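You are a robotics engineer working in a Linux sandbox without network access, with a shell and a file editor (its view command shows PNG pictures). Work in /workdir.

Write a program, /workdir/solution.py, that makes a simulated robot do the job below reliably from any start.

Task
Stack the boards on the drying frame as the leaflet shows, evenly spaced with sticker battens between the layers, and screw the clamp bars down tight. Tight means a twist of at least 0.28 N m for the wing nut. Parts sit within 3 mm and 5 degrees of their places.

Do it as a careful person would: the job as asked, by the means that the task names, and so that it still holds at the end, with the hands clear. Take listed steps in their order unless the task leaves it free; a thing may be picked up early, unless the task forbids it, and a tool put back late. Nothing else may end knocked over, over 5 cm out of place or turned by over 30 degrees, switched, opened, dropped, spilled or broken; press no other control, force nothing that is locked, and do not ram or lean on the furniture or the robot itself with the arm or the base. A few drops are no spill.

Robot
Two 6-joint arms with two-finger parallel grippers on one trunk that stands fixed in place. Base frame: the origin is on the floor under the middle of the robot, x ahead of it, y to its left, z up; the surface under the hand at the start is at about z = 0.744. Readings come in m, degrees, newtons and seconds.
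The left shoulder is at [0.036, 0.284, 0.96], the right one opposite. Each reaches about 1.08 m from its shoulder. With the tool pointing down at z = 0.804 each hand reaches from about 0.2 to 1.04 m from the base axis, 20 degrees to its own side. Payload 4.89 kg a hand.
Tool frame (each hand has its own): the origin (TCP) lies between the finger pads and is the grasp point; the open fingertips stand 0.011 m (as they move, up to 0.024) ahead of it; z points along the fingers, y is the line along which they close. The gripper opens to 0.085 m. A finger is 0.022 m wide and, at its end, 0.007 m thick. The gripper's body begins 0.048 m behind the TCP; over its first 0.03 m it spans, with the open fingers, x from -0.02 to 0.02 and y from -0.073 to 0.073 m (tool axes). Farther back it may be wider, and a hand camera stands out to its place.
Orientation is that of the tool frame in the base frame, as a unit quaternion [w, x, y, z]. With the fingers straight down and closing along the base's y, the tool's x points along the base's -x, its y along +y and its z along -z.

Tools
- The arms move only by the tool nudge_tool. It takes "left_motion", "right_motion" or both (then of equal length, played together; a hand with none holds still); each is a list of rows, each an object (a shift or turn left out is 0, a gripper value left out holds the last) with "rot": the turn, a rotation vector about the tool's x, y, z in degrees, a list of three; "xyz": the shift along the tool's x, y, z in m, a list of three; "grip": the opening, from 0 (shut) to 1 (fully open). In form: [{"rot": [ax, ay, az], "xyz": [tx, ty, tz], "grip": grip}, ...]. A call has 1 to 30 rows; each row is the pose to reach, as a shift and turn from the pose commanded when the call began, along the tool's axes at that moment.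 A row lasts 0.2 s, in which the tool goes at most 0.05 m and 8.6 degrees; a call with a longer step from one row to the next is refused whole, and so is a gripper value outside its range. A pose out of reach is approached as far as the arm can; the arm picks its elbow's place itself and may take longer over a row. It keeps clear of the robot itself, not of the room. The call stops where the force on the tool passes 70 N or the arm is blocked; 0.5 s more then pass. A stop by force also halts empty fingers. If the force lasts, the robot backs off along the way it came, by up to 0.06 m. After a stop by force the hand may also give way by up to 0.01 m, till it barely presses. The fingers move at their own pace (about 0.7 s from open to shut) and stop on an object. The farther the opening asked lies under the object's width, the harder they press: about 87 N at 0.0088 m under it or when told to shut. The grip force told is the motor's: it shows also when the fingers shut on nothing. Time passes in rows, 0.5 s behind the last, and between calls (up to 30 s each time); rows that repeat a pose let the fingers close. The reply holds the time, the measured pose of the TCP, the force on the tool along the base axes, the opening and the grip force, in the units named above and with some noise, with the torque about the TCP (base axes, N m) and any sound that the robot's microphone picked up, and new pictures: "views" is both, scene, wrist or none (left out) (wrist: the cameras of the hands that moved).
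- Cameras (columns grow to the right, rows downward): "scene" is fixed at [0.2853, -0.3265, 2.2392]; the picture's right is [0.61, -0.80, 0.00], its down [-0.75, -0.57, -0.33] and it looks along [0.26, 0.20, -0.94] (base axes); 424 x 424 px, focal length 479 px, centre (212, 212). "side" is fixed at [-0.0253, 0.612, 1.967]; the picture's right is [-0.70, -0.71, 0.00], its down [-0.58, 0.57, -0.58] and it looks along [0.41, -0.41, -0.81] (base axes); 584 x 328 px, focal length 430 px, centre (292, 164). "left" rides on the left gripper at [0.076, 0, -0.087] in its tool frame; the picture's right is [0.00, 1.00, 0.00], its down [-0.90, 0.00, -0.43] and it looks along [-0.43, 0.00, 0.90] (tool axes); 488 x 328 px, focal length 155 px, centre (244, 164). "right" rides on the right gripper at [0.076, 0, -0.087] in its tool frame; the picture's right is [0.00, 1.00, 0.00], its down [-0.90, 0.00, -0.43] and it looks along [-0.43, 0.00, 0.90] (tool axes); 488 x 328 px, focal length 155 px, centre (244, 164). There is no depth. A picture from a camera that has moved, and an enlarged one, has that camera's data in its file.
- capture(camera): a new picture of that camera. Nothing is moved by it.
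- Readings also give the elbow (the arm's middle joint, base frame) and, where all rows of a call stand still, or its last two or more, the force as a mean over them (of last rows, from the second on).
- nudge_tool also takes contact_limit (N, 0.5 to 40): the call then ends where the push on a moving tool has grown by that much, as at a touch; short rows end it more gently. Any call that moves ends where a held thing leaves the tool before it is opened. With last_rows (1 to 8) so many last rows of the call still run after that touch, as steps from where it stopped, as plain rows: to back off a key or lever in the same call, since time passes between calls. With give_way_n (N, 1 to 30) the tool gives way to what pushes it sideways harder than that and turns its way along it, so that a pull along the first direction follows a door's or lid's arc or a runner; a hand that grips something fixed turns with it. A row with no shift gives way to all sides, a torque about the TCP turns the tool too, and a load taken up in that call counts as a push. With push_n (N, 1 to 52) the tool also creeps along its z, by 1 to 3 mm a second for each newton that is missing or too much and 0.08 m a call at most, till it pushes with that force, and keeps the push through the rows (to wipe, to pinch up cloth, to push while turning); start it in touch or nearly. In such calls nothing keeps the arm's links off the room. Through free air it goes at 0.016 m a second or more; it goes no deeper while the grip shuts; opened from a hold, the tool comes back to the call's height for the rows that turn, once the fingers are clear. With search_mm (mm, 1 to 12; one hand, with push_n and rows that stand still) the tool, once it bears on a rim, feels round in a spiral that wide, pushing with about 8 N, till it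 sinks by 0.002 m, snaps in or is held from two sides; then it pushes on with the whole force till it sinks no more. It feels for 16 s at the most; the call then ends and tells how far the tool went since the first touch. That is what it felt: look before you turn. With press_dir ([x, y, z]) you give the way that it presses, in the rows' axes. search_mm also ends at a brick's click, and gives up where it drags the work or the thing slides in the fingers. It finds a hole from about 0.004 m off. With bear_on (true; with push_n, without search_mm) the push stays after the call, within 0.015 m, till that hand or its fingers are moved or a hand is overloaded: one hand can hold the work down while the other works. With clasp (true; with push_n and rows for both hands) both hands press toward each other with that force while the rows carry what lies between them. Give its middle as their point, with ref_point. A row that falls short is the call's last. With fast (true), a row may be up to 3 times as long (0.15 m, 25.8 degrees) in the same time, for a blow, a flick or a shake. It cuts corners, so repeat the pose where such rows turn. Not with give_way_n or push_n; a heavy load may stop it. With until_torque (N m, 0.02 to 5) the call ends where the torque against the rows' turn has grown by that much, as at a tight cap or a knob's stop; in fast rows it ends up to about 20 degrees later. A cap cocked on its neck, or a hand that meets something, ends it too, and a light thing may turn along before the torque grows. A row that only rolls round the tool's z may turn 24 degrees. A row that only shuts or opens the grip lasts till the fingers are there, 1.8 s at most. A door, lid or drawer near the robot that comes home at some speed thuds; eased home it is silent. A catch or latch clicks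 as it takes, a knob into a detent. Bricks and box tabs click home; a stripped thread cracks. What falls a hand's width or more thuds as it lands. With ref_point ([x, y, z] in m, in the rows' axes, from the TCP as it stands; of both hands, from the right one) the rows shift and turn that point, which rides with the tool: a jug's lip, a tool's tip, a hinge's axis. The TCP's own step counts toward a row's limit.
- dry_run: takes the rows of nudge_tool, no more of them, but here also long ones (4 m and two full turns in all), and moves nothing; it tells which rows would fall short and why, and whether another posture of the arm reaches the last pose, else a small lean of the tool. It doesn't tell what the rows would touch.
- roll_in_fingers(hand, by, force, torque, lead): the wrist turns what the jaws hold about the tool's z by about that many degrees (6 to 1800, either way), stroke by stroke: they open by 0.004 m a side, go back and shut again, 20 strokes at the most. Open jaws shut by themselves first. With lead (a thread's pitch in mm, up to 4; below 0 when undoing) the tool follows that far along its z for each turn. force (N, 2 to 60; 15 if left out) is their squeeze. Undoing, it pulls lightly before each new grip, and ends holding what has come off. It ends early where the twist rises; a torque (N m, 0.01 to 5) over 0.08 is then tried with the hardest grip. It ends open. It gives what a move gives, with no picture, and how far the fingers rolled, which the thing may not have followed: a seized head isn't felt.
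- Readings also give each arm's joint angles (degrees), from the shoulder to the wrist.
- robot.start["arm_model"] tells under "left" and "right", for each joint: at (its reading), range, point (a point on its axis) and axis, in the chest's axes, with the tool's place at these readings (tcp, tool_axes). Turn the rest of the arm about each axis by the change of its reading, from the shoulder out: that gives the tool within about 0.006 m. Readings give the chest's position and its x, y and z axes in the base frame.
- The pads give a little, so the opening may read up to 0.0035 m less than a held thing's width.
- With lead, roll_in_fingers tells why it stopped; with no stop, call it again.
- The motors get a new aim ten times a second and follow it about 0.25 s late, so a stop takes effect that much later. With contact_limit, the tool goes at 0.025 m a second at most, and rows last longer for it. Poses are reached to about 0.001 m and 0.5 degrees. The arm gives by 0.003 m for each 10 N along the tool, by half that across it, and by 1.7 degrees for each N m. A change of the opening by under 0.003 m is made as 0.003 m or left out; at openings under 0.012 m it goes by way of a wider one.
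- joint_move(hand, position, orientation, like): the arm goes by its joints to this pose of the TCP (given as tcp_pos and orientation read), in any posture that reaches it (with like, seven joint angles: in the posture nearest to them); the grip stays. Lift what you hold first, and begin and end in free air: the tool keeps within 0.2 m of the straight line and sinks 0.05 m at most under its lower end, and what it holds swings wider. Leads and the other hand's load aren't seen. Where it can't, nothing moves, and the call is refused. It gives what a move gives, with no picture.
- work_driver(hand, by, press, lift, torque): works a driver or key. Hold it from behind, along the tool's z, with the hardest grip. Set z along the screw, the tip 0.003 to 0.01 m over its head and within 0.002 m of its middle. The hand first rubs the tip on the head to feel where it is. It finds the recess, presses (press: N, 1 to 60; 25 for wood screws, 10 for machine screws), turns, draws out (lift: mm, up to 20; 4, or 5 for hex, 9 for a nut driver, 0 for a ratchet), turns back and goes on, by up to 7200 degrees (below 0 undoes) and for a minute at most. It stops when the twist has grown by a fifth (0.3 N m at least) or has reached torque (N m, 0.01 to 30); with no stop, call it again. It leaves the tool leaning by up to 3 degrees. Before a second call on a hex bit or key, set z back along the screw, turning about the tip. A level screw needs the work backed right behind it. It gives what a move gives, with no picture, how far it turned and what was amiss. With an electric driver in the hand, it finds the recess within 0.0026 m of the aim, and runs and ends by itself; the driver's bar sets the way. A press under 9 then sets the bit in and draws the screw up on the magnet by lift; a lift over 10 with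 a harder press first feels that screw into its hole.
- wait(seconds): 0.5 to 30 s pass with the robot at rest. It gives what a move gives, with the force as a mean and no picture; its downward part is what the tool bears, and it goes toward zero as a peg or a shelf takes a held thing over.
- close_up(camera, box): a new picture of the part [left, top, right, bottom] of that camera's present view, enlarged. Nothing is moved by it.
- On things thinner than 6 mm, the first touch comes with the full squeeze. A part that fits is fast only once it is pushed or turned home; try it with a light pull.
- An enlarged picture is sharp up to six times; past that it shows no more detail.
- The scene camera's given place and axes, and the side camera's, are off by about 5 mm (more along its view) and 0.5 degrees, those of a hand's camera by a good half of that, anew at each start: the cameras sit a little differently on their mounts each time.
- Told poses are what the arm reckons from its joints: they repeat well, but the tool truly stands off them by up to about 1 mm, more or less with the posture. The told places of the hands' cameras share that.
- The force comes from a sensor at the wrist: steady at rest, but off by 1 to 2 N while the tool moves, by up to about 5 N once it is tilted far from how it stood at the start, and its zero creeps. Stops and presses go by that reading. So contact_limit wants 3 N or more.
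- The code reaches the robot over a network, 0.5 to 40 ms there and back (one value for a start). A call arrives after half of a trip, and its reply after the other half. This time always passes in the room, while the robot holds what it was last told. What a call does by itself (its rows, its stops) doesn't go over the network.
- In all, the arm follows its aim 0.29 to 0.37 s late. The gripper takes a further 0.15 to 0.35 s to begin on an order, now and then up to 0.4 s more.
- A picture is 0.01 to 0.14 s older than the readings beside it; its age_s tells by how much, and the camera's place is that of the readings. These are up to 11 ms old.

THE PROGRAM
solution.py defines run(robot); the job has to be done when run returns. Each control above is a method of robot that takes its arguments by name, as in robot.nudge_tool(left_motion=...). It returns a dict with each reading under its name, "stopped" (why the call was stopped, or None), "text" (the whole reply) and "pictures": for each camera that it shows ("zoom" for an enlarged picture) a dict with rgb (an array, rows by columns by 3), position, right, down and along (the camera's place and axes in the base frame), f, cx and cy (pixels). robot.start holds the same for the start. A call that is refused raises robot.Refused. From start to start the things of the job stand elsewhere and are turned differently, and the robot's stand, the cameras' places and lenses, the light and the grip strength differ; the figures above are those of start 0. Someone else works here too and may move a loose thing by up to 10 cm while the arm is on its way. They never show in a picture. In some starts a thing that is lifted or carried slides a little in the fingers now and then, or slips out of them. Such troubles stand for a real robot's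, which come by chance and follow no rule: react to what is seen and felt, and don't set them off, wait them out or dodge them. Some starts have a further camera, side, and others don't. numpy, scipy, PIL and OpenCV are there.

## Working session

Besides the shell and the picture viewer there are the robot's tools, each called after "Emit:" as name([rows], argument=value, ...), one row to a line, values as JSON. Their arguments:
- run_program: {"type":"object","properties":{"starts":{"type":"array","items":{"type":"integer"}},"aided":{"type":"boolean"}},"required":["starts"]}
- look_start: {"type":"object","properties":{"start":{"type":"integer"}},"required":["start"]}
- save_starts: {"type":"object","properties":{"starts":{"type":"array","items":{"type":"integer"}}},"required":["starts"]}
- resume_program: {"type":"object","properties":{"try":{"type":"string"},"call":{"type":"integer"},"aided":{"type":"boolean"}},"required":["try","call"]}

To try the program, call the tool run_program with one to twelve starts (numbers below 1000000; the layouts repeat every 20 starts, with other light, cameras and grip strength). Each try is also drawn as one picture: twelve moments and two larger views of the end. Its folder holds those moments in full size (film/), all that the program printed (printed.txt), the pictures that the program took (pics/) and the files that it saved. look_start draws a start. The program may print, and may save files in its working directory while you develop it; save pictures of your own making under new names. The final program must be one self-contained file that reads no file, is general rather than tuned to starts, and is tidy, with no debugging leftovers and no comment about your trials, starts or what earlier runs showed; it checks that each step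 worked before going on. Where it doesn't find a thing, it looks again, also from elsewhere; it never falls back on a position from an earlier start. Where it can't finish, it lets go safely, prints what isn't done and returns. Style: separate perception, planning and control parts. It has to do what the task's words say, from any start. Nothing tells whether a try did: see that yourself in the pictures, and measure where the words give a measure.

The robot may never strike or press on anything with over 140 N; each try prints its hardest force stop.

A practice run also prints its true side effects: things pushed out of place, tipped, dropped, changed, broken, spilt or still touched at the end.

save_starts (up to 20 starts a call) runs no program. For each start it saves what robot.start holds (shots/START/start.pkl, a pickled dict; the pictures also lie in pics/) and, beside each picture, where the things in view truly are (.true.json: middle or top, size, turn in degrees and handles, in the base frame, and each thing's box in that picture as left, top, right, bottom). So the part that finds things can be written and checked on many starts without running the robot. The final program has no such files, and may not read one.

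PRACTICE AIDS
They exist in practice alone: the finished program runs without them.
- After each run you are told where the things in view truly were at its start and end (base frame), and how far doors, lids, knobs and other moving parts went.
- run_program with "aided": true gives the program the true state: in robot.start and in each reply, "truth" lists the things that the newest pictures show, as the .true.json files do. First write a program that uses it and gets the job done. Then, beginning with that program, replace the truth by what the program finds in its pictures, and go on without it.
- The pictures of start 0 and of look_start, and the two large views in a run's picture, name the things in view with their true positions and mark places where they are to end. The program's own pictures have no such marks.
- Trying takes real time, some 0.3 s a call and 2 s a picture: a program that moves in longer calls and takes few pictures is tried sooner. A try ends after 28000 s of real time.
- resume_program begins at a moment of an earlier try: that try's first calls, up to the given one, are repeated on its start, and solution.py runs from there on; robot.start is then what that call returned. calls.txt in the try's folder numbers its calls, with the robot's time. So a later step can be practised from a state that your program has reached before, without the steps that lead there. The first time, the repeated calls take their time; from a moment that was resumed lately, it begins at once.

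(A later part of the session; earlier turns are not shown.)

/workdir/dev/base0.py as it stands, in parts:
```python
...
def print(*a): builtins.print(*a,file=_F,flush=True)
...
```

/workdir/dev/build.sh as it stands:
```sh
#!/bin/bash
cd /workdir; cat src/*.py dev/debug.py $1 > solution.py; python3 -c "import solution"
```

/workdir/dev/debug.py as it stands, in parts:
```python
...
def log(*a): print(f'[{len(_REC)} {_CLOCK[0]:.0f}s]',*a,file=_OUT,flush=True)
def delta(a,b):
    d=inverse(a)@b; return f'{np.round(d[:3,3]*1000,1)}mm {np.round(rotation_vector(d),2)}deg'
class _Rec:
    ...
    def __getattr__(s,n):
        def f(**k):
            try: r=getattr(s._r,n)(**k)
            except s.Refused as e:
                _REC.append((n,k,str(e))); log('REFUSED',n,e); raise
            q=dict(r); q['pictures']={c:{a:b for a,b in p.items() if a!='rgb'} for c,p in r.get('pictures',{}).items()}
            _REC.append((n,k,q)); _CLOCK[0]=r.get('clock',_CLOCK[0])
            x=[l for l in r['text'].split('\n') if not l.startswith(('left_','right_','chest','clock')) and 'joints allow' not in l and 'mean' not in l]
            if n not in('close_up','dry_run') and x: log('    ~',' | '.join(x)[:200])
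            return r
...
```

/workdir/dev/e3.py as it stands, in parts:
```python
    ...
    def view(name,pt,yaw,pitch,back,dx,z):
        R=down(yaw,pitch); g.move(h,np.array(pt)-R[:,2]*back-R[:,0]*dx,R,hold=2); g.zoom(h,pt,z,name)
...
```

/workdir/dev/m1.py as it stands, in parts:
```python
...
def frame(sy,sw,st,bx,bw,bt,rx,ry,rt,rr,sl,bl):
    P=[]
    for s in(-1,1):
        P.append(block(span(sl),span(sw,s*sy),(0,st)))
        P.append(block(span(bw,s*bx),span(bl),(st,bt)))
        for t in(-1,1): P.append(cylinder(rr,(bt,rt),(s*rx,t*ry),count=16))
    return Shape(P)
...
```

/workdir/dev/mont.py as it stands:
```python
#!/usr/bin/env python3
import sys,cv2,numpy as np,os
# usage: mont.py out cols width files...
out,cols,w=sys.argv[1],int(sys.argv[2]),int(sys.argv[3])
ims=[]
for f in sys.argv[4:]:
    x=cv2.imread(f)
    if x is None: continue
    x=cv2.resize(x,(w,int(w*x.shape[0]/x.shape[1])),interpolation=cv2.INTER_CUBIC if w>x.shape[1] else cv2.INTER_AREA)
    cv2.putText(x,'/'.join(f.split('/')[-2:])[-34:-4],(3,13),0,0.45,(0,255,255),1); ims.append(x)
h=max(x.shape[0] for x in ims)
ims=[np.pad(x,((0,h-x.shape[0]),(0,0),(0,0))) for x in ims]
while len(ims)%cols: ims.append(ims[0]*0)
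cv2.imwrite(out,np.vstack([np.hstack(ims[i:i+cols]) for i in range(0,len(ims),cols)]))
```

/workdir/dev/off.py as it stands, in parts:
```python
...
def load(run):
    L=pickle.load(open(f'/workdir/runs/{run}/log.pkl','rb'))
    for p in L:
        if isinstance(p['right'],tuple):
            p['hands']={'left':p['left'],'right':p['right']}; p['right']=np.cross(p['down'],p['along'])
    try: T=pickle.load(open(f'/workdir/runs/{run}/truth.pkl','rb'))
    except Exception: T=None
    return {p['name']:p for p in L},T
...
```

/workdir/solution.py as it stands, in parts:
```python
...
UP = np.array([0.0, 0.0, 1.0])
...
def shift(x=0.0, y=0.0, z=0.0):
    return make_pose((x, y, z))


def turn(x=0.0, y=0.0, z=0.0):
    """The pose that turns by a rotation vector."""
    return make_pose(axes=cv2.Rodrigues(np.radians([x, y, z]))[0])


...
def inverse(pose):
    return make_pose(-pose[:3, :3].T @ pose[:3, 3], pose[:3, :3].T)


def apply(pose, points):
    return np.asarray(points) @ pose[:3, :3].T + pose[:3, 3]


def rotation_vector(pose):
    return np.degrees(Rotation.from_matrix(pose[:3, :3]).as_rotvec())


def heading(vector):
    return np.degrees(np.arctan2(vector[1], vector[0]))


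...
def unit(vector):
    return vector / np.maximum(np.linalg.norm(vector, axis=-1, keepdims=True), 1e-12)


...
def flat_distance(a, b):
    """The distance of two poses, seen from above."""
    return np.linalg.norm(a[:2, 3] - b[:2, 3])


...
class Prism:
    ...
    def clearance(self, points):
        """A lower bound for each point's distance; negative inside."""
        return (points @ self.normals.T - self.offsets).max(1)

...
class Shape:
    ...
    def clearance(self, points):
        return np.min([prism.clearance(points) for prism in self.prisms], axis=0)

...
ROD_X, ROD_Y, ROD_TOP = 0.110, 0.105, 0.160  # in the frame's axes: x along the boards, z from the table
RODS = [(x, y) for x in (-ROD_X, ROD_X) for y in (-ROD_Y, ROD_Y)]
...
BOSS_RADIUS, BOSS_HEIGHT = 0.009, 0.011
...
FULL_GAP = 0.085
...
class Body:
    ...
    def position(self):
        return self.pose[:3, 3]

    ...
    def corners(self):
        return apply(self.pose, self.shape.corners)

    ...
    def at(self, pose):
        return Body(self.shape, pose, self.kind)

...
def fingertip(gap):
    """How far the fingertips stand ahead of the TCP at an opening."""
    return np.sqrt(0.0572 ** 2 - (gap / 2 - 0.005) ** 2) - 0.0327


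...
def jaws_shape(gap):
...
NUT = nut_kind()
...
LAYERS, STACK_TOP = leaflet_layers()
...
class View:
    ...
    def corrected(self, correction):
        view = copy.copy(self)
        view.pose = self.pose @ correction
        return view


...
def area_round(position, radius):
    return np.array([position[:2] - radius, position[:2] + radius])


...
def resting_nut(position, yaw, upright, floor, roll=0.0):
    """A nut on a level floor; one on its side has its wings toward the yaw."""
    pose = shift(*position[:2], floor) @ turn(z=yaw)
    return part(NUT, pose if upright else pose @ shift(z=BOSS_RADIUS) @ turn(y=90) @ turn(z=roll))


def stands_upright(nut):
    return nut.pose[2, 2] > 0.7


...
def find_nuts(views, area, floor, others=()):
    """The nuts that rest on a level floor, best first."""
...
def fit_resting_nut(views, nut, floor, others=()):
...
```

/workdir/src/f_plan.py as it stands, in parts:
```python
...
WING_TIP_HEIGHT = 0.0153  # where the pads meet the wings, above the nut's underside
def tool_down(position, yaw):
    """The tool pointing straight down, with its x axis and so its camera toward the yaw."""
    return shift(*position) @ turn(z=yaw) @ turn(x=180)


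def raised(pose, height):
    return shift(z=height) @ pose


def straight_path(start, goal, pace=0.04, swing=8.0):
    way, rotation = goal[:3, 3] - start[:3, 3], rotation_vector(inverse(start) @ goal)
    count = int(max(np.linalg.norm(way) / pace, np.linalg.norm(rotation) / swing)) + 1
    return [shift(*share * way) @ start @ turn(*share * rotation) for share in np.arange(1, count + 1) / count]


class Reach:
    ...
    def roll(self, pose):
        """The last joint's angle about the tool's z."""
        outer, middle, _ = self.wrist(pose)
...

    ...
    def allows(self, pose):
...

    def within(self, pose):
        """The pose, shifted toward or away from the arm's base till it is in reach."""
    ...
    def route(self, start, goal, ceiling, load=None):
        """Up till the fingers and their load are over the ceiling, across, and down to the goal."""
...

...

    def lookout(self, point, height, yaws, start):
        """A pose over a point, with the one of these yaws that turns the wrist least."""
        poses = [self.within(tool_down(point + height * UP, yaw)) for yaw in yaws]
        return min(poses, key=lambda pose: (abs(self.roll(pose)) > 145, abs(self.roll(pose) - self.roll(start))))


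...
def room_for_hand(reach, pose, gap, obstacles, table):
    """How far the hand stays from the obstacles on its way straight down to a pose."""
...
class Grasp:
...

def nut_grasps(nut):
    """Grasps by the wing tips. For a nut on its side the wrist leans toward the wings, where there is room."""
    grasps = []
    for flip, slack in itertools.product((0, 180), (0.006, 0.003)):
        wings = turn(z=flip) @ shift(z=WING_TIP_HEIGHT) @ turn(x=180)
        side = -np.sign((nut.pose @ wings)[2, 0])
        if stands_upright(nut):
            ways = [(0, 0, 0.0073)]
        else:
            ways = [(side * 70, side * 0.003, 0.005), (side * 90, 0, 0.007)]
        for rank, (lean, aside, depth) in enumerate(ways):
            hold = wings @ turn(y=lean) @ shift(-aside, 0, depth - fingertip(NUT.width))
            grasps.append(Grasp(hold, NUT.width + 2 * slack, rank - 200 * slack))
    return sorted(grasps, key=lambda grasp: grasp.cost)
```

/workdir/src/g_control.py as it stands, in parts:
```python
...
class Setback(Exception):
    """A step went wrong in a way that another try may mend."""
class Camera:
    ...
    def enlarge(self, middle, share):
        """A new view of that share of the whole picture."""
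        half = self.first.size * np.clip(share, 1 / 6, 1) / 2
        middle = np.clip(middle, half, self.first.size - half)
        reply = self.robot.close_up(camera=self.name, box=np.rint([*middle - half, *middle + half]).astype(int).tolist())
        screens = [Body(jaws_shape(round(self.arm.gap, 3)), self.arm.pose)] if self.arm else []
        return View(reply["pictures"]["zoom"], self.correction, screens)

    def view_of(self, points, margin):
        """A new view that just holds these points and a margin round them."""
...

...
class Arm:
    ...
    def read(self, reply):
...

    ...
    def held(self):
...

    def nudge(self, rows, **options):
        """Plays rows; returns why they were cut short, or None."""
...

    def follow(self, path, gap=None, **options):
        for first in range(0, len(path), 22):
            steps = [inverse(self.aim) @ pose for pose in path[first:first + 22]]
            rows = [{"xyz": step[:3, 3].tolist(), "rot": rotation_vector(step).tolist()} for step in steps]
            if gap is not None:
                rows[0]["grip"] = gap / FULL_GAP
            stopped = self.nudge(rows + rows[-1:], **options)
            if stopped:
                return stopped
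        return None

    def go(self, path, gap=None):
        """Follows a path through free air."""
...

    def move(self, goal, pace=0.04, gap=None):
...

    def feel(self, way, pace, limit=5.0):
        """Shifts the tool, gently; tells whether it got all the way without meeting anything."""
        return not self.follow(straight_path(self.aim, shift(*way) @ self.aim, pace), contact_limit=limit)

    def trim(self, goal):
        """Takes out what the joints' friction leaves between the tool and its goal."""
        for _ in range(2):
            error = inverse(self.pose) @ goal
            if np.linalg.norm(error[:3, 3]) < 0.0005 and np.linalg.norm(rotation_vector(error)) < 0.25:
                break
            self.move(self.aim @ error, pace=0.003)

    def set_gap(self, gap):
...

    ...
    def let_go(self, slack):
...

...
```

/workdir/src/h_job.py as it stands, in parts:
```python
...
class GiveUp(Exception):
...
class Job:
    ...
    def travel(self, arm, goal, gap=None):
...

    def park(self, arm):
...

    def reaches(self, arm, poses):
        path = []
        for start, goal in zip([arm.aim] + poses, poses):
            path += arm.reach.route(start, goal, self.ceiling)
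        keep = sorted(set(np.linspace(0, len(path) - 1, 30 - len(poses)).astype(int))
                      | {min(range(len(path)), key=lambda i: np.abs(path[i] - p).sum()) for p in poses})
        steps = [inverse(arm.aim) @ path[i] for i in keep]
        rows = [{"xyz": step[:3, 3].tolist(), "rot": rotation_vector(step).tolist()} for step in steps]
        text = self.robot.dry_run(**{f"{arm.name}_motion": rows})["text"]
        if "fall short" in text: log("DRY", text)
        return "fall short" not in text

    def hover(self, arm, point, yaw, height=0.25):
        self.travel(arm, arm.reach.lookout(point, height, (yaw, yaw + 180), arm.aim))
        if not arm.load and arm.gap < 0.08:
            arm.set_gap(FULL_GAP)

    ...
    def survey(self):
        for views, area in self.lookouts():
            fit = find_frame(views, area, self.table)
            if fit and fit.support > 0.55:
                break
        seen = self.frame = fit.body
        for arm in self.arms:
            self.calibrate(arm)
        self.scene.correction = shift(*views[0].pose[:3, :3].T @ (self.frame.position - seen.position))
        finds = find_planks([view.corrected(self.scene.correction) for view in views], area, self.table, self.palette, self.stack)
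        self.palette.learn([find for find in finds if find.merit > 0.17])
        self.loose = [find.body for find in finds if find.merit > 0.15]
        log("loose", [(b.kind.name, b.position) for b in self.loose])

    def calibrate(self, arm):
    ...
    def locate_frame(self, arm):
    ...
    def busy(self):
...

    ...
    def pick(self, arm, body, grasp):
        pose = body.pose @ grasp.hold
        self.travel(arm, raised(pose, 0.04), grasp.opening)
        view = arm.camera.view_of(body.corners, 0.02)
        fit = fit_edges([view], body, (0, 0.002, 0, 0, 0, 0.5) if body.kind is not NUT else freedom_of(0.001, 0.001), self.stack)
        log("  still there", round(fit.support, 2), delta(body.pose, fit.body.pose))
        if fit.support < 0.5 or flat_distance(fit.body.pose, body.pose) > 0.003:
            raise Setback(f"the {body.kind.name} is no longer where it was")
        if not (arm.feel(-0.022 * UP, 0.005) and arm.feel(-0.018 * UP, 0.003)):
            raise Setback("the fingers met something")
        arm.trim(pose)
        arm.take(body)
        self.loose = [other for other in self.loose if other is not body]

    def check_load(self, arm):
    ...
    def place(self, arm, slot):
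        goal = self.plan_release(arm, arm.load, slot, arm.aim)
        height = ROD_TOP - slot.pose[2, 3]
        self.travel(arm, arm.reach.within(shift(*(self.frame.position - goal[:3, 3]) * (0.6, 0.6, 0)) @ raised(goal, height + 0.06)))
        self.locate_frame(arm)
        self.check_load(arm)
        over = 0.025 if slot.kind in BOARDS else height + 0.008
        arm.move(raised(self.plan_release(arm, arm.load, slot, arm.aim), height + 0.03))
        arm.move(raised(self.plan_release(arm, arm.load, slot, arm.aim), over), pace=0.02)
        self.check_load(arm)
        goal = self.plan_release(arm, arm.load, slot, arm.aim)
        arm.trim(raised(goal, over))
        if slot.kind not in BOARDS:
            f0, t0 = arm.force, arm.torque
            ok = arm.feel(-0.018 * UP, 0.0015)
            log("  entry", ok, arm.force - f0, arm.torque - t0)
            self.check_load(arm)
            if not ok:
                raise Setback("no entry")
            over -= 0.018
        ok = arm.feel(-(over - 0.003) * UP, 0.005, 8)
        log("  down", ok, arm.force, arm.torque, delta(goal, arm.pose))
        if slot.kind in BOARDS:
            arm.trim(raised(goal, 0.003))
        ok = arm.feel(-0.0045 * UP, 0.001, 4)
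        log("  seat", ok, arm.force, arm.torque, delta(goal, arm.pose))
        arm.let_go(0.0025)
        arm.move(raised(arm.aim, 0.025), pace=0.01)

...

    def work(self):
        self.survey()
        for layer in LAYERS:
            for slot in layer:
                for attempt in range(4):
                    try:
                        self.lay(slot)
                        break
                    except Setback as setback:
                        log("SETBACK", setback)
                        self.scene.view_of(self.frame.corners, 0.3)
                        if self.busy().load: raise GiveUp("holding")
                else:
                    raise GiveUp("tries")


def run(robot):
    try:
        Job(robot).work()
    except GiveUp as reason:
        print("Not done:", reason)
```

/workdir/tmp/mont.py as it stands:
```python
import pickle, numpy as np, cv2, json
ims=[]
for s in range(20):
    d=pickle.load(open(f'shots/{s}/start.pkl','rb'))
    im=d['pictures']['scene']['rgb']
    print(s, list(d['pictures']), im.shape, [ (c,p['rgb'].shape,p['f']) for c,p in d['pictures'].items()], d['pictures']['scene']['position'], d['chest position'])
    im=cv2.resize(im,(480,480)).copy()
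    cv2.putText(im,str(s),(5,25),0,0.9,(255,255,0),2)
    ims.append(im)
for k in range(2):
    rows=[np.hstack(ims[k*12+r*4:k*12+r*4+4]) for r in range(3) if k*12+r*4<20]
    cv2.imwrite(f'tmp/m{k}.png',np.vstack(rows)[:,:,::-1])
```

```bash
cd /workdir && P=runs/012_start2/pics; dev/mont.py tmp/a.png 4 460 $P/077_zoom.png $P/081_zoom.png $P/123_zoom.png $P/128_zoom.png $P/148_zoom.png $P/152_zoom.png $P/155_zoom.png $P/162_zoom.png $P/180_zoom.png $P/181_zoom.png $P/184_zoom.png $P/188_zoom.png
```

```text
[ WARN:0@0.007] global loadsave.cpp:275 findDecoder imread_('runs/012_start2/pics/077_zoom.png'): can't open/read file: check file path/integrity
[ WARN:0@0.007] global loadsave.cpp:275 findDecoder imread_('runs/012_start2/pics/081_zoom.png'): can't open/read file: check file path/integrity
[ WARN:0@0.007] global loadsave.cpp:275 findDecoder imread_('runs/012_start2/pics/123_zoom.png'): can't open/read file: check file path/integrity
[ WARN:0@0.007] global loadsave.cpp:275 findDecoder imread_('runs/012_start2/pics/128_zoom.png'): can't open/read file: check file path/integrity
[ WARN:0@0.014] global loadsave.cpp:275 findDecoder imread_('runs/012_start2/pics/152_zoom.png'): can't open/read file: check file path/integrity
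[ WARN:0@0.020] global loadsave.cpp:275 findDecoder imread_('runs/012_start2/pics/162_zoom.png'): can't open/read file: check file path/integrity
[ WARN:0@0.026] global loadsave.cpp:275 findDecoder imread_('runs/012_start2/pics/181_zoom.png'): can't open/read file: check file path/integrity
[ WARN:0@0.026] global loadsave.cpp:275 findDecoder imread_('runs/012_start2/pics/184_zoom.png'): can't open/read file: check file path/integrity
[ WARN:0@0.026] global loadsave.cpp:275 findDecoder imread_('runs/012_start2/pics/188_zoom.png'): can't open/read file: check file path/integrity
```

View /workdir/tmp/a.png

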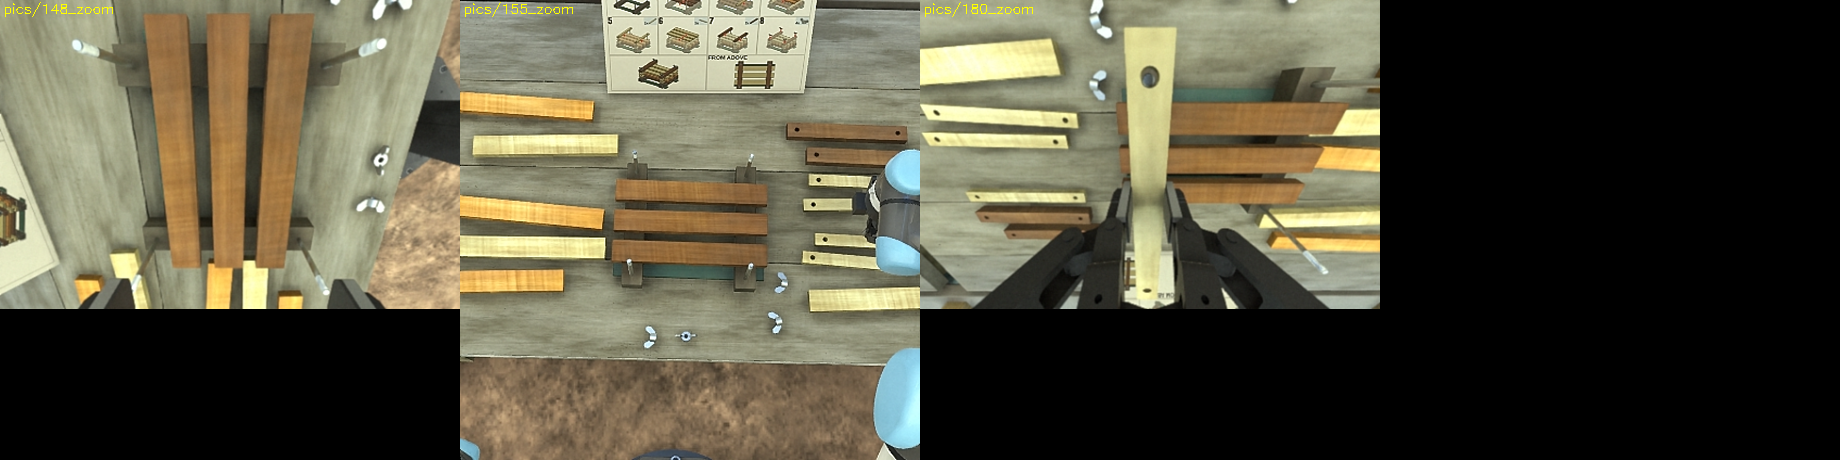

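```bash
cd /workdir && python3 - <<'E'
s=open('/workdir/src/g_control.py').read()
a=s.index("    def follow("); b=s.index("    def go(")
s=s[:a]+'''    def rows_for(self, path):
        rows, last = [], np.zeros(3)
        for pose in path:
            step = inverse(self.aim) @ pose
            short = rotation_vector(step)
            last = min(short, short - 360 * unit(short), key=lambda rotation: np.linalg.norm(rotation - last))
            rows.append({"xyz": step[:3, 3].tolist(), "rot": last.tolist()})
        return rows

    def can_follow(self, paths):
        """Asks the robot whether these paths, one after the other, are in reach and clear of itself."""
        count = 30 // len(paths)
        poses = [path[int(index)] for path in paths for index in np.linspace(0, len(path) - 1, count + 1)[1:]]
        return "fall short" not in self.robot.dry_run(**{f"{self.name}_motion": self.rows_for(poses)})["text"]

    def follow(self, path, gap=None, **options):
        for first in range(0, len(path), 29):
            rows = self.rows_for(path[first:first + 29])
            if gap is not None:
                rows[0]["grip"] = gap / FULL_GAP
            stopped = self.nudge(rows + rows[-1:], **options)
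            if stopped:
                return stopped
        return None

'''+s[b:]
a=s.index("    def feel("); b=s.index("    def trim(")
s=s[:a]+'''    def lower_to(self, height, pace, limit=5.0):
        """Lowers the tool gently, past brief touches; tells whether it got there without bearing on anything."""
        free, goal = self.force[2], raised(self.aim, height - self.pose[2, 3])
        for _ in range(4):
            if not self.follow(straight_path(self.aim, goal, pace), contact_limit=limit):
                return True
            if self.force[2] - free > 0.6 * limit or self.pose[2, 3] < height + 0.001:
                break
        return self.pose[2, 3] < height + 0.001

'''+s[b:]
open('/workdir/src/g_control.py','w').write(s)

s=open('/workdir/src/f_plan.py').read()
s=s.replace('''    def lookout(self, point, height, yaws, start):
        """A pose over a point, with the one of these yaws that turns the wrist least."""
        poses = [self.within(tool_down(point + height * UP, yaw)) for yaw in yaws]''','''    def lookout(self, point, yaw, start, back=0.0):
        """A pose at a point, or so far back from it, along the yaw or against it: whichever turns the wrist less."""
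        poses = [self.within(tool_down(point, yaw + flip) @ shift(x=-back)) for flip in (0, 180)]''')
a=s.index("def nut_grasps")
s=s[:a]+'''def nut_grasps(nut):
    """Grasps by the wing tips. For a nut on its side the wrist and its camera lean toward the wings."""
    if stands_upright(nut):
        ways = [(flip, 0, 0, 0.0073, 0) for flip in (0, 180)]
    else:
        flip = 0 if nut.pose[2, 0] < 0 else 180
        ways = [(flip, 70, 0.003, 0.005, 0), (flip, 90, 0, 0.007, 1)]
    return [Grasp(turn(z=flip) @ shift(z=WING_TIP_HEIGHT) @ turn(x=180) @ turn(y=lean)
                  @ shift(-aside, 0, depth - fingertip(NUT.width)), NUT.width + 2 * slack, cost + extra)
            for flip, lean, aside, depth, cost in ways for slack, extra in ((0.006, 0), (0.003, 0.6))]


def standing_release(load, nut):
    """The tool's pose for standing a held nut on the table.

    A nut taken on its side is let go still leaning a little, on the rim of its boss, and settles by itself.
    """
    lean = heading(load.pose[2, [2, 0]] * (-1, 1))
    spared = np.sign(lean) * max(abs(lean) - 30, 0) / 2
    return nut.pose @ shift(z=BOSS_RADIUS * abs(np.sin(np.radians(spared)))) @ turn(y=spared) @ inverse(load.pose)
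'''
open('/workdir/src/f_plan.py','w').write(s)

s=open('/workdir/src/h_job.py').read()
a=s.index("    def reaches("); b=s.index("        if not arm.load and arm.gap")
s=s[:a]+'''    def reaches(self, arm, poses):
        return arm.can_follow([arm.reach.route(start, goal, self.ceiling) for start, goal in zip([arm.aim] + poses, poses)])

    def hover(self, arm, point, yaw, height=0.25, back=0.0):
        self.travel(arm, arm.reach.lookout(point + height * UP, yaw, arm.aim, back))
'''+s[b:]
s=s.replace("arm.feel(-0.022 * UP, 0.005) and arm.feel(-0.018 * UP, 0.003)","arm.lower_to(pose[2, 3], 0.0035)")
s=s.replace("arm.feel(-0.018 * UP, 0.0015)","arm.lower_to(arm.pose[2, 3] - 0.018, 0.0015)")
s=s.replace("arm.feel(-(over - 0.003) * UP, 0.005, 8)","arm.lower_to(goal[2, 3] + 0.003, 0.005, 8)")
s=s.replace("arm.feel(-0.0045 * UP, 0.001, 4)","arm.lower_to(goal[2, 3] - 0.0005, 0.001)")
s=s.replace('''        log("loose", [(b.kind.name, b.position) for b in self.loose])
''','''        nuts = find_nuts([view.corrected(self.scene.correction) for view in views], area, self.table, self.stack)
        self.loose += [find.body for find in nuts[:4]]
        self.table_top = cv2.convexHull(np.vstack([body.corners for body in self.loose + [self.frame]])[:, :2].astype(np.float32))
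        log("loose", len(self.loose), [(round(f.merit, 2), f.body.position[:2]) for f in nuts])
''')
s=s.replace('''    def work(self):
''','''    def inspect_nut(self, arm, hint):
        self.hover(arm, hint.position, heading(arm.aim[:, 0]), 0.22, 0.05)
        views = [arm.camera.view_of(hint.corners, 0.12)]
        finds = find_nuts(views, area_round(hint.position, 0.15), self.table, self.stack)
        self.loose = [body for body in self.loose if body.kind is not NUT or flat_distance(body.pose, hint.pose) > 0.1
                      and all(flat_distance(body.pose, find.body.pose) > 0.02 for find in finds)] + [find.body for find in finds]
        if not finds:
            raise Setback("no nut")
        nut = min((find.body for find in finds), key=lambda body: flat_distance(body.pose, hint.pose))
        fit = fit_resting_nut([arm.camera.view_of(nut.corners, 0.02)], nut, self.table, self.stack)
        log("  nut", [round(f.merit, 2) for f in finds], stands_upright(nut), nut.position, round(fit.support, 2), delta(nut.pose, fit.body.pose))
        nut.pose = fit.body.pose
        return nut

    def plan_nut_grasp(self, arm, nut, obstacles):
        options = []
        for grasp in nut_grasps(nut):
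            pose = nut.pose @ grasp.hold
            if arm.reach.allows(pose):
                room = room_for_hand(arm.reach, pose, grasp.opening, obstacles, self.table)
                options.append((grasp.cost + max(0, 0.002 - room) / 0.001 + abs(arm.reach.roll(pose)) / 300, room, grasp))
        for cost, room, grasp in sorted(options, key=lambda o: o[0]):
            if self.reaches(arm, [nut.pose @ grasp.hold]):
                log("  nut grasp", round(cost, 2), round(room, 4), round(arm.reach.roll(nut.pose @ grasp.hold)))
                return grasp
        raise Setback("no nut grasp")

    def stand_nut(self, arm):
        obstacles = self.stack + self.loose
        here = arm.pose[:2, 3]
        spots = [here + 0.025 * np.array(step) for step in itertools.product(range(-12, 13), repeat=2)]
        for spot in sorted(spots, key=lambda spot: np.linalg.norm(spot - here)):
            point = np.array([[*spot, self.table + 0.005]])
            if cv2.pointPolygonTest(self.table_top, tuple(spot), True) < 0.03 or min(b.clearance(point)[0] for b in obstacles) < 0.06:
                continue
            nuts = [resting_nut(spot, yaw, True, self.table) for yaw in range(0, 360, 30)]
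            for nut in sorted(nuts, key=lambda nut: abs(arm.reach.roll(standing_release(arm.load, nut)) - arm.reach.roll(arm.aim))):
                goal = standing_release(arm.load, nut)
                if arm.reach.allows(goal) and room_for_hand(arm.reach, goal, 0.06, obstacles, self.table) > 0.015 and self.reaches(arm, [goal]):
                    log("  stand", spot, goal[:3, 2], round(arm.reach.roll(goal)))
                    self.travel(arm, raised(goal, 0.015))
                    self.check_load(arm)
                    ok = arm.lower_to(goal[2, 3], 0.0015)
                    log("  stood", ok, arm.force, delta(goal, arm.pose))
                    arm.let_go(0.008)
                    arm.camera.view_of(nut.corners, 0.03)
                    arm.move(raised(arm.aim @ shift(z=-0.01), 0.03), pace=0.01)
                    return nut
        raise GiveUp("no spot")

    def screw_on(self, rod):
        seat = apply(self.frame.pose, (*rod, STACK_TOP))
        arm = self.arms[int(seat[1] > self.frame.position[1])]
        log("NUT", rod, arm.name)
        nut = min((body for body in self.loose if body.kind is NUT), key=lambda body: np.linalg.norm(body.position - arm.reach.base))
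        for _ in range(4):
            nut = self.inspect_nut(arm, nut)
            self.pick(arm, nut, self.plan_nut_grasp(arm, nut, self.stack + [b for b in self.loose if b is not nut]))
            self.check_load(arm)
            arm.move(raised(arm.aim, 0.04), pace=0.012)
            self.check_load(arm)
            if stands_upright(nut):
                break
            nut = self.stand_nut(arm)
        else:
            raise GiveUp("nut will not stand")

        def over_rod(height):
            pose = tool_down(apply(self.frame.pose, (*rod, ROD_TOP + height)), 180)
            return pose @ turn(z=-160 - arm.reach.roll(pose)) @ shift(*-arm.load.position)
        self.hover(arm, (seat + self.frame.position + STACK_TOP * UP) / 2, heading(over_rod(0)[:, 0]) - 40, 0.2)
        self.locate_frame(arm)
        self.travel(arm, over_rod(0.008))
        self.check_load(arm)
        arm.trim(over_rod(0.004))
        ok = arm.lower_to(over_rod(-0.006)[2, 3], 0.001, 4)
        log("  on rod", ok, arm.force, arm.held.position - apply(self.frame.pose, (*rod, ROD_TOP)))
        arm.roll(250, 8.4, push_n=4, until_torque=0.25, ref_point=(arm.load.position * (1, 1, 0)).tolist())
        log("  started", arm.force, arm.torque, arm.held.position - apply(self.frame.pose, (*rod, ROD_TOP)))
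        arm.aim = arm.pose
        arm.follow(straight_path(arm.aim, raised(arm.aim, 0.004), 0.001))
        log("  pulled", arm.force, arm.torque, arm.held.position - apply(self.frame.pose, (*rod, ROD_TOP)))
        arm.follow(straight_path(arm.aim, raised(arm.aim, -0.0028), 0.001))
        log("  eased", arm.force, arm.torque, arm.held.position - apply(self.frame.pose, (*rod, ROD_TOP)))
        centre = arm.held.position
        arm.let_go(0.006)
        arm.trim(shift(*(centre - arm.pose[:3, 3])[:2]) @ arm.pose)
        for k in range(26):
            arm.roll(-180, 22.5, gap=0.054)
            stopped = arm.roll(180, 15 if k < 12 else 6.3, sink=0.000625, gap=0.036, until_torque=0.15)
            log("  stroke", k, round(arm.reach.roll(arm.pose), 1), arm.force, arm.torque, arm.gap, arm.pose[:3, 3] - seat)
            if stopped:
                break
        for k in range(14):
            if abs(arm.torque[2]) > 0.55: break
            arm.roll(4, 2)
            log("  tighten", round(arm.reach.roll(arm.pose), 1), arm.force, arm.torque, arm.gap)
        arm.set_gap(0.054)
        arm.camera.view_of(seat[None], 0.04)
        arm.move(raised(arm.aim, 0.03), pace=0.01)

    def work(self):
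''')
s=s.replace('''                    raise GiveUp("tries")
''','''                    raise GiveUp("tries")
        for rod in RODS:
            for attempt in range(3):
                try:
                    self.screw_on(rod)
                    break
                except Setback as setback:
                    log("SETBACK", setback)
                    self.scene.view_of(self.frame.corners, 0.3)
                    if self.busy().load: raise GiveUp("holding")
        for arm in self.arms:
            self.park(arm)
''')
open('/workdir/src/h_job.py','w').write(s)
s=open('/workdir/dev/debug.py').read()
s=s.replace("if n not in('close_up','dry_run') and x: log('    ~',' | '.join(x)[:200])","""if n!='close_up' and x and 'every row' not in r['text']: log('    ~',' | '.join(x).replace("the force on the tool changed by as much as was asked; the commanded pose now lies on the row's line, as far along as the tool got","touch")[:260])""")
open('/workdir/dev/debug.py','w').write(s)
E
cat > dev/pic.py <<'E'
#!/usr/bin/env python3
# pic.py run cols width index...   (index = call count as in out.txt; the close_up at or before it)
import sys,pickle,glob,cv2,numpy as np
run=glob.glob(f'/workdir/runs/{sys.argv[1]}')[0]; cols,w=int(sys.argv[2]),int(sys.argv[3])
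_,R=pickle.load(open(run+'/rec.pkl','rb')); F=sorted(glob.glob(run+'/pics/*_zoom.png'),key=lambda f:int(f.split('/')[-1].split('_')[0]))
idx=[i+1 for i,r in enumerate(R) if r[0]=='close_up' and not isinstance(r[2],str)]
ims=[]
for a in sys.argv[4:]:
    ks=[k for k,i in enumerate(idx) if int(a.split('-')[0])<=i<=int(a.split('-')[1])] if '-' in a else [max(k for k,i in enumerate(idx) if i<=int(a))]
    for k in ks:
        im=cv2.imread(F[k]); im=cv2.resize(im,None,fx=w/im.shape[1],fy=w/im.shape[1],interpolation=cv2.INTER_CUBIC); cv2.putText(im,str(idx[k]),(2,14),0,0.5,(0,255,255)); ims.append(im)
h=max(i.shape[0] for i in ims); out=np.zeros((h*-(-len(ims)//cols),w*cols,3),np.uint8)
for n,i in enumerate(ims): out[n//cols*h:n//cols*h+i.shape[0],n%cols*w:n%cols*w+i.shape[1]]=i
cv2.imwrite('/workdir/tmp/a.png',out)
E
chmod +x dev/pic.py; dev/build.sh;  python3 - <<'E'
import sys; sys.path.insert(0,'/workdir')
from solution import *
n=resting_nut([0,0],0,False,0)
for g in nut_grasps(n)[::2]:
    p=n.pose@g.hold; q=standing_release(n.at(inverse(g.hold)),resting_nut([0,0],0,True,0)); print(p[:3,2],p[:3,0],Body(jaws_shape(0.042),p).corners[:,2].min(),q[:3,2],q[:3,0],Body(jaws_shape(0.042),q).corners[:,2].min())
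E
```

```text
[-0.342  -0.     -0.9397] [ 0.9397  0.     -0.342 ] 0.0015926609755846123 [ 0.766  -0.     -0.6428] [0.6428 0.     0.766 ] 0.003535582329753161
[ 0. -0. -1.] [1. 0. 0.] 0.0020290363311533596 [ 0.866 -0.    -0.5  ] [0.5   0.    0.866] 0.004738427401849762
```

Emit:
run_program(starts=[2])

```text
start 2: the program ran to its end; ended at 738 s after 499 calls; force stops 0; side effects: dr nut is still touched; picture: runs/013_start2/film.png
truly, at the start (base frame, m): drying frame middle [0.667, -0.024, 0.819], turned -91.0 degrees; dark board middle [0.476, 0.349, 0.749], turned -95.0 degrees; dark board middle [0.779, 0.31, 0.749], turned -91.0 degrees; dark board middle [0.458, -0.443, 0.749], turned -93.0 degrees; sticker batten middle [0.603, -0.374, 0.747], turned 86.0 degrees; sticker batten middle [0.675, -0.35, 0.747], turned -92.0 degrees; orange board middle [0.554, 0.375, 0.749], turned 92.0 degrees; orange board middle [0.696, 0.301, 0.749], turned -95.0 degrees; orange board middle [0.931, 0.332, 0.749], turned -93.0 degrees; sticker batten middle [0.724, -0.38, 0.747], turned -89.0 degrees; sticker batten middle [0.772, -0.393, 0.747], turned -92.0 degrees; pale board middle [0.624, 0.295, 0.749], turned -90.0 degrees; pale board middle [0.843, 0.277, 0.749], turned -89.0 degrees; pale board middle [0.53, -0.409, 0.749], turned -87.0 degrees; clamp bar middle [0.824, -0.39, 0.751], turned -92.0 degrees; clamp bar middle [0.881, -0.351, 0.751], turned -91.0 degrees
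truly, at the end (base frame, m): drying frame middle [0.667, -0.024, 0.819], turned -91.0 degrees; dark board middle [0.605, -0.023, 0.795], turned -91.0 degrees; dark board middle [0.667, -0.024, 0.795], turned -91.0 degrees; dark board middle [0.73, -0.026, 0.795], turned -91.0 degrees; sticker batten middle [0.67, 0.087, 0.811], turned 179.0 degrees; sticker batten middle [0.666, -0.134, 0.811], turned 179.0 degrees; orange board middle [0.606, -0.024, 0.827], turned 89.0 degrees; orange board middle [0.669, -0.024, 0.827], turned -91.0 degrees; orange board middle [0.731, -0.026, 0.827], turned -91.0 degrees; sticker batten middle [0.665, -0.135, 0.843], turned -1.0 degrees; sticker batten middle [0.67, 0.086, 0.843], turned -1.0 degrees; pale board middle [0.667, -0.024, 0.859], turned -91.0 degrees; pale board middle [0.605, -0.023, 0.859], turned -91.0 degrees; pale board middle [0.729, -0.026, 0.859], turned -91.0 degrees; clamp bar middle [0.67, 0.086, 0.879], turned -1.0 degrees; clamp bar middle [0.666, -0.134, 0.879], turned 179.0 degrees
Not done: no spot
```

```bash
cd /workdir; grep -E "SETBACK|entry|fall short|REFUS" runs/013_start2/out.txt | cut -c1-200; sed -n '/NUT/,$p' runs/013_start2/out.txt | cut -c1-170 | head -75
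```

```text
[136 219s]   entry True [-0.4  0.7  0.3] [-0.09 -0.04  0.01]
[166 263s]   entry True [0.  0.2 0.4] [-0.03  0.    0.  ]
[299 460s]   entry True [-0.7 -0.1  0.8] [ 0.01 -0.11  0.02]
[328 500s]   entry True [ 0.3 -0.6  0.2] [0.08 0.04 0.01]
[450 674s]   entry True [-0.1  0.2  0.4] [-0.04 -0.01  0.02]
[478 712s]   entry True [-0.1  0.  -0.2] [-0.02 -0.01  0.01]
[486 722s] NUT (-0.11, -0.105) right
[489 724s]   nut [0.86, 0.83] False [ 0.484  -0.2029  0.7486] 0.97 [-0.   0.1 -0. ]mm [ 0.03 -0.    3.56]deg
[490 724s]   nut grasp 1.29 0.0033 88
[492 729s]   still there 0.92 [-0.7 -0.5  0.3]mm [0. 0. 0.]deg
[497 737s]   load 0.95 [-0.6 -0.1  0.2]mm [-0.29 -0.03 -3.38]deg gap 0.042
[499 738s]   load 0.97 [-0.  -0.5 -0.1]mm [-0.11 -0.05  0.11]deg gap 0.042
[499 738s] END real 505 cpu 50
```

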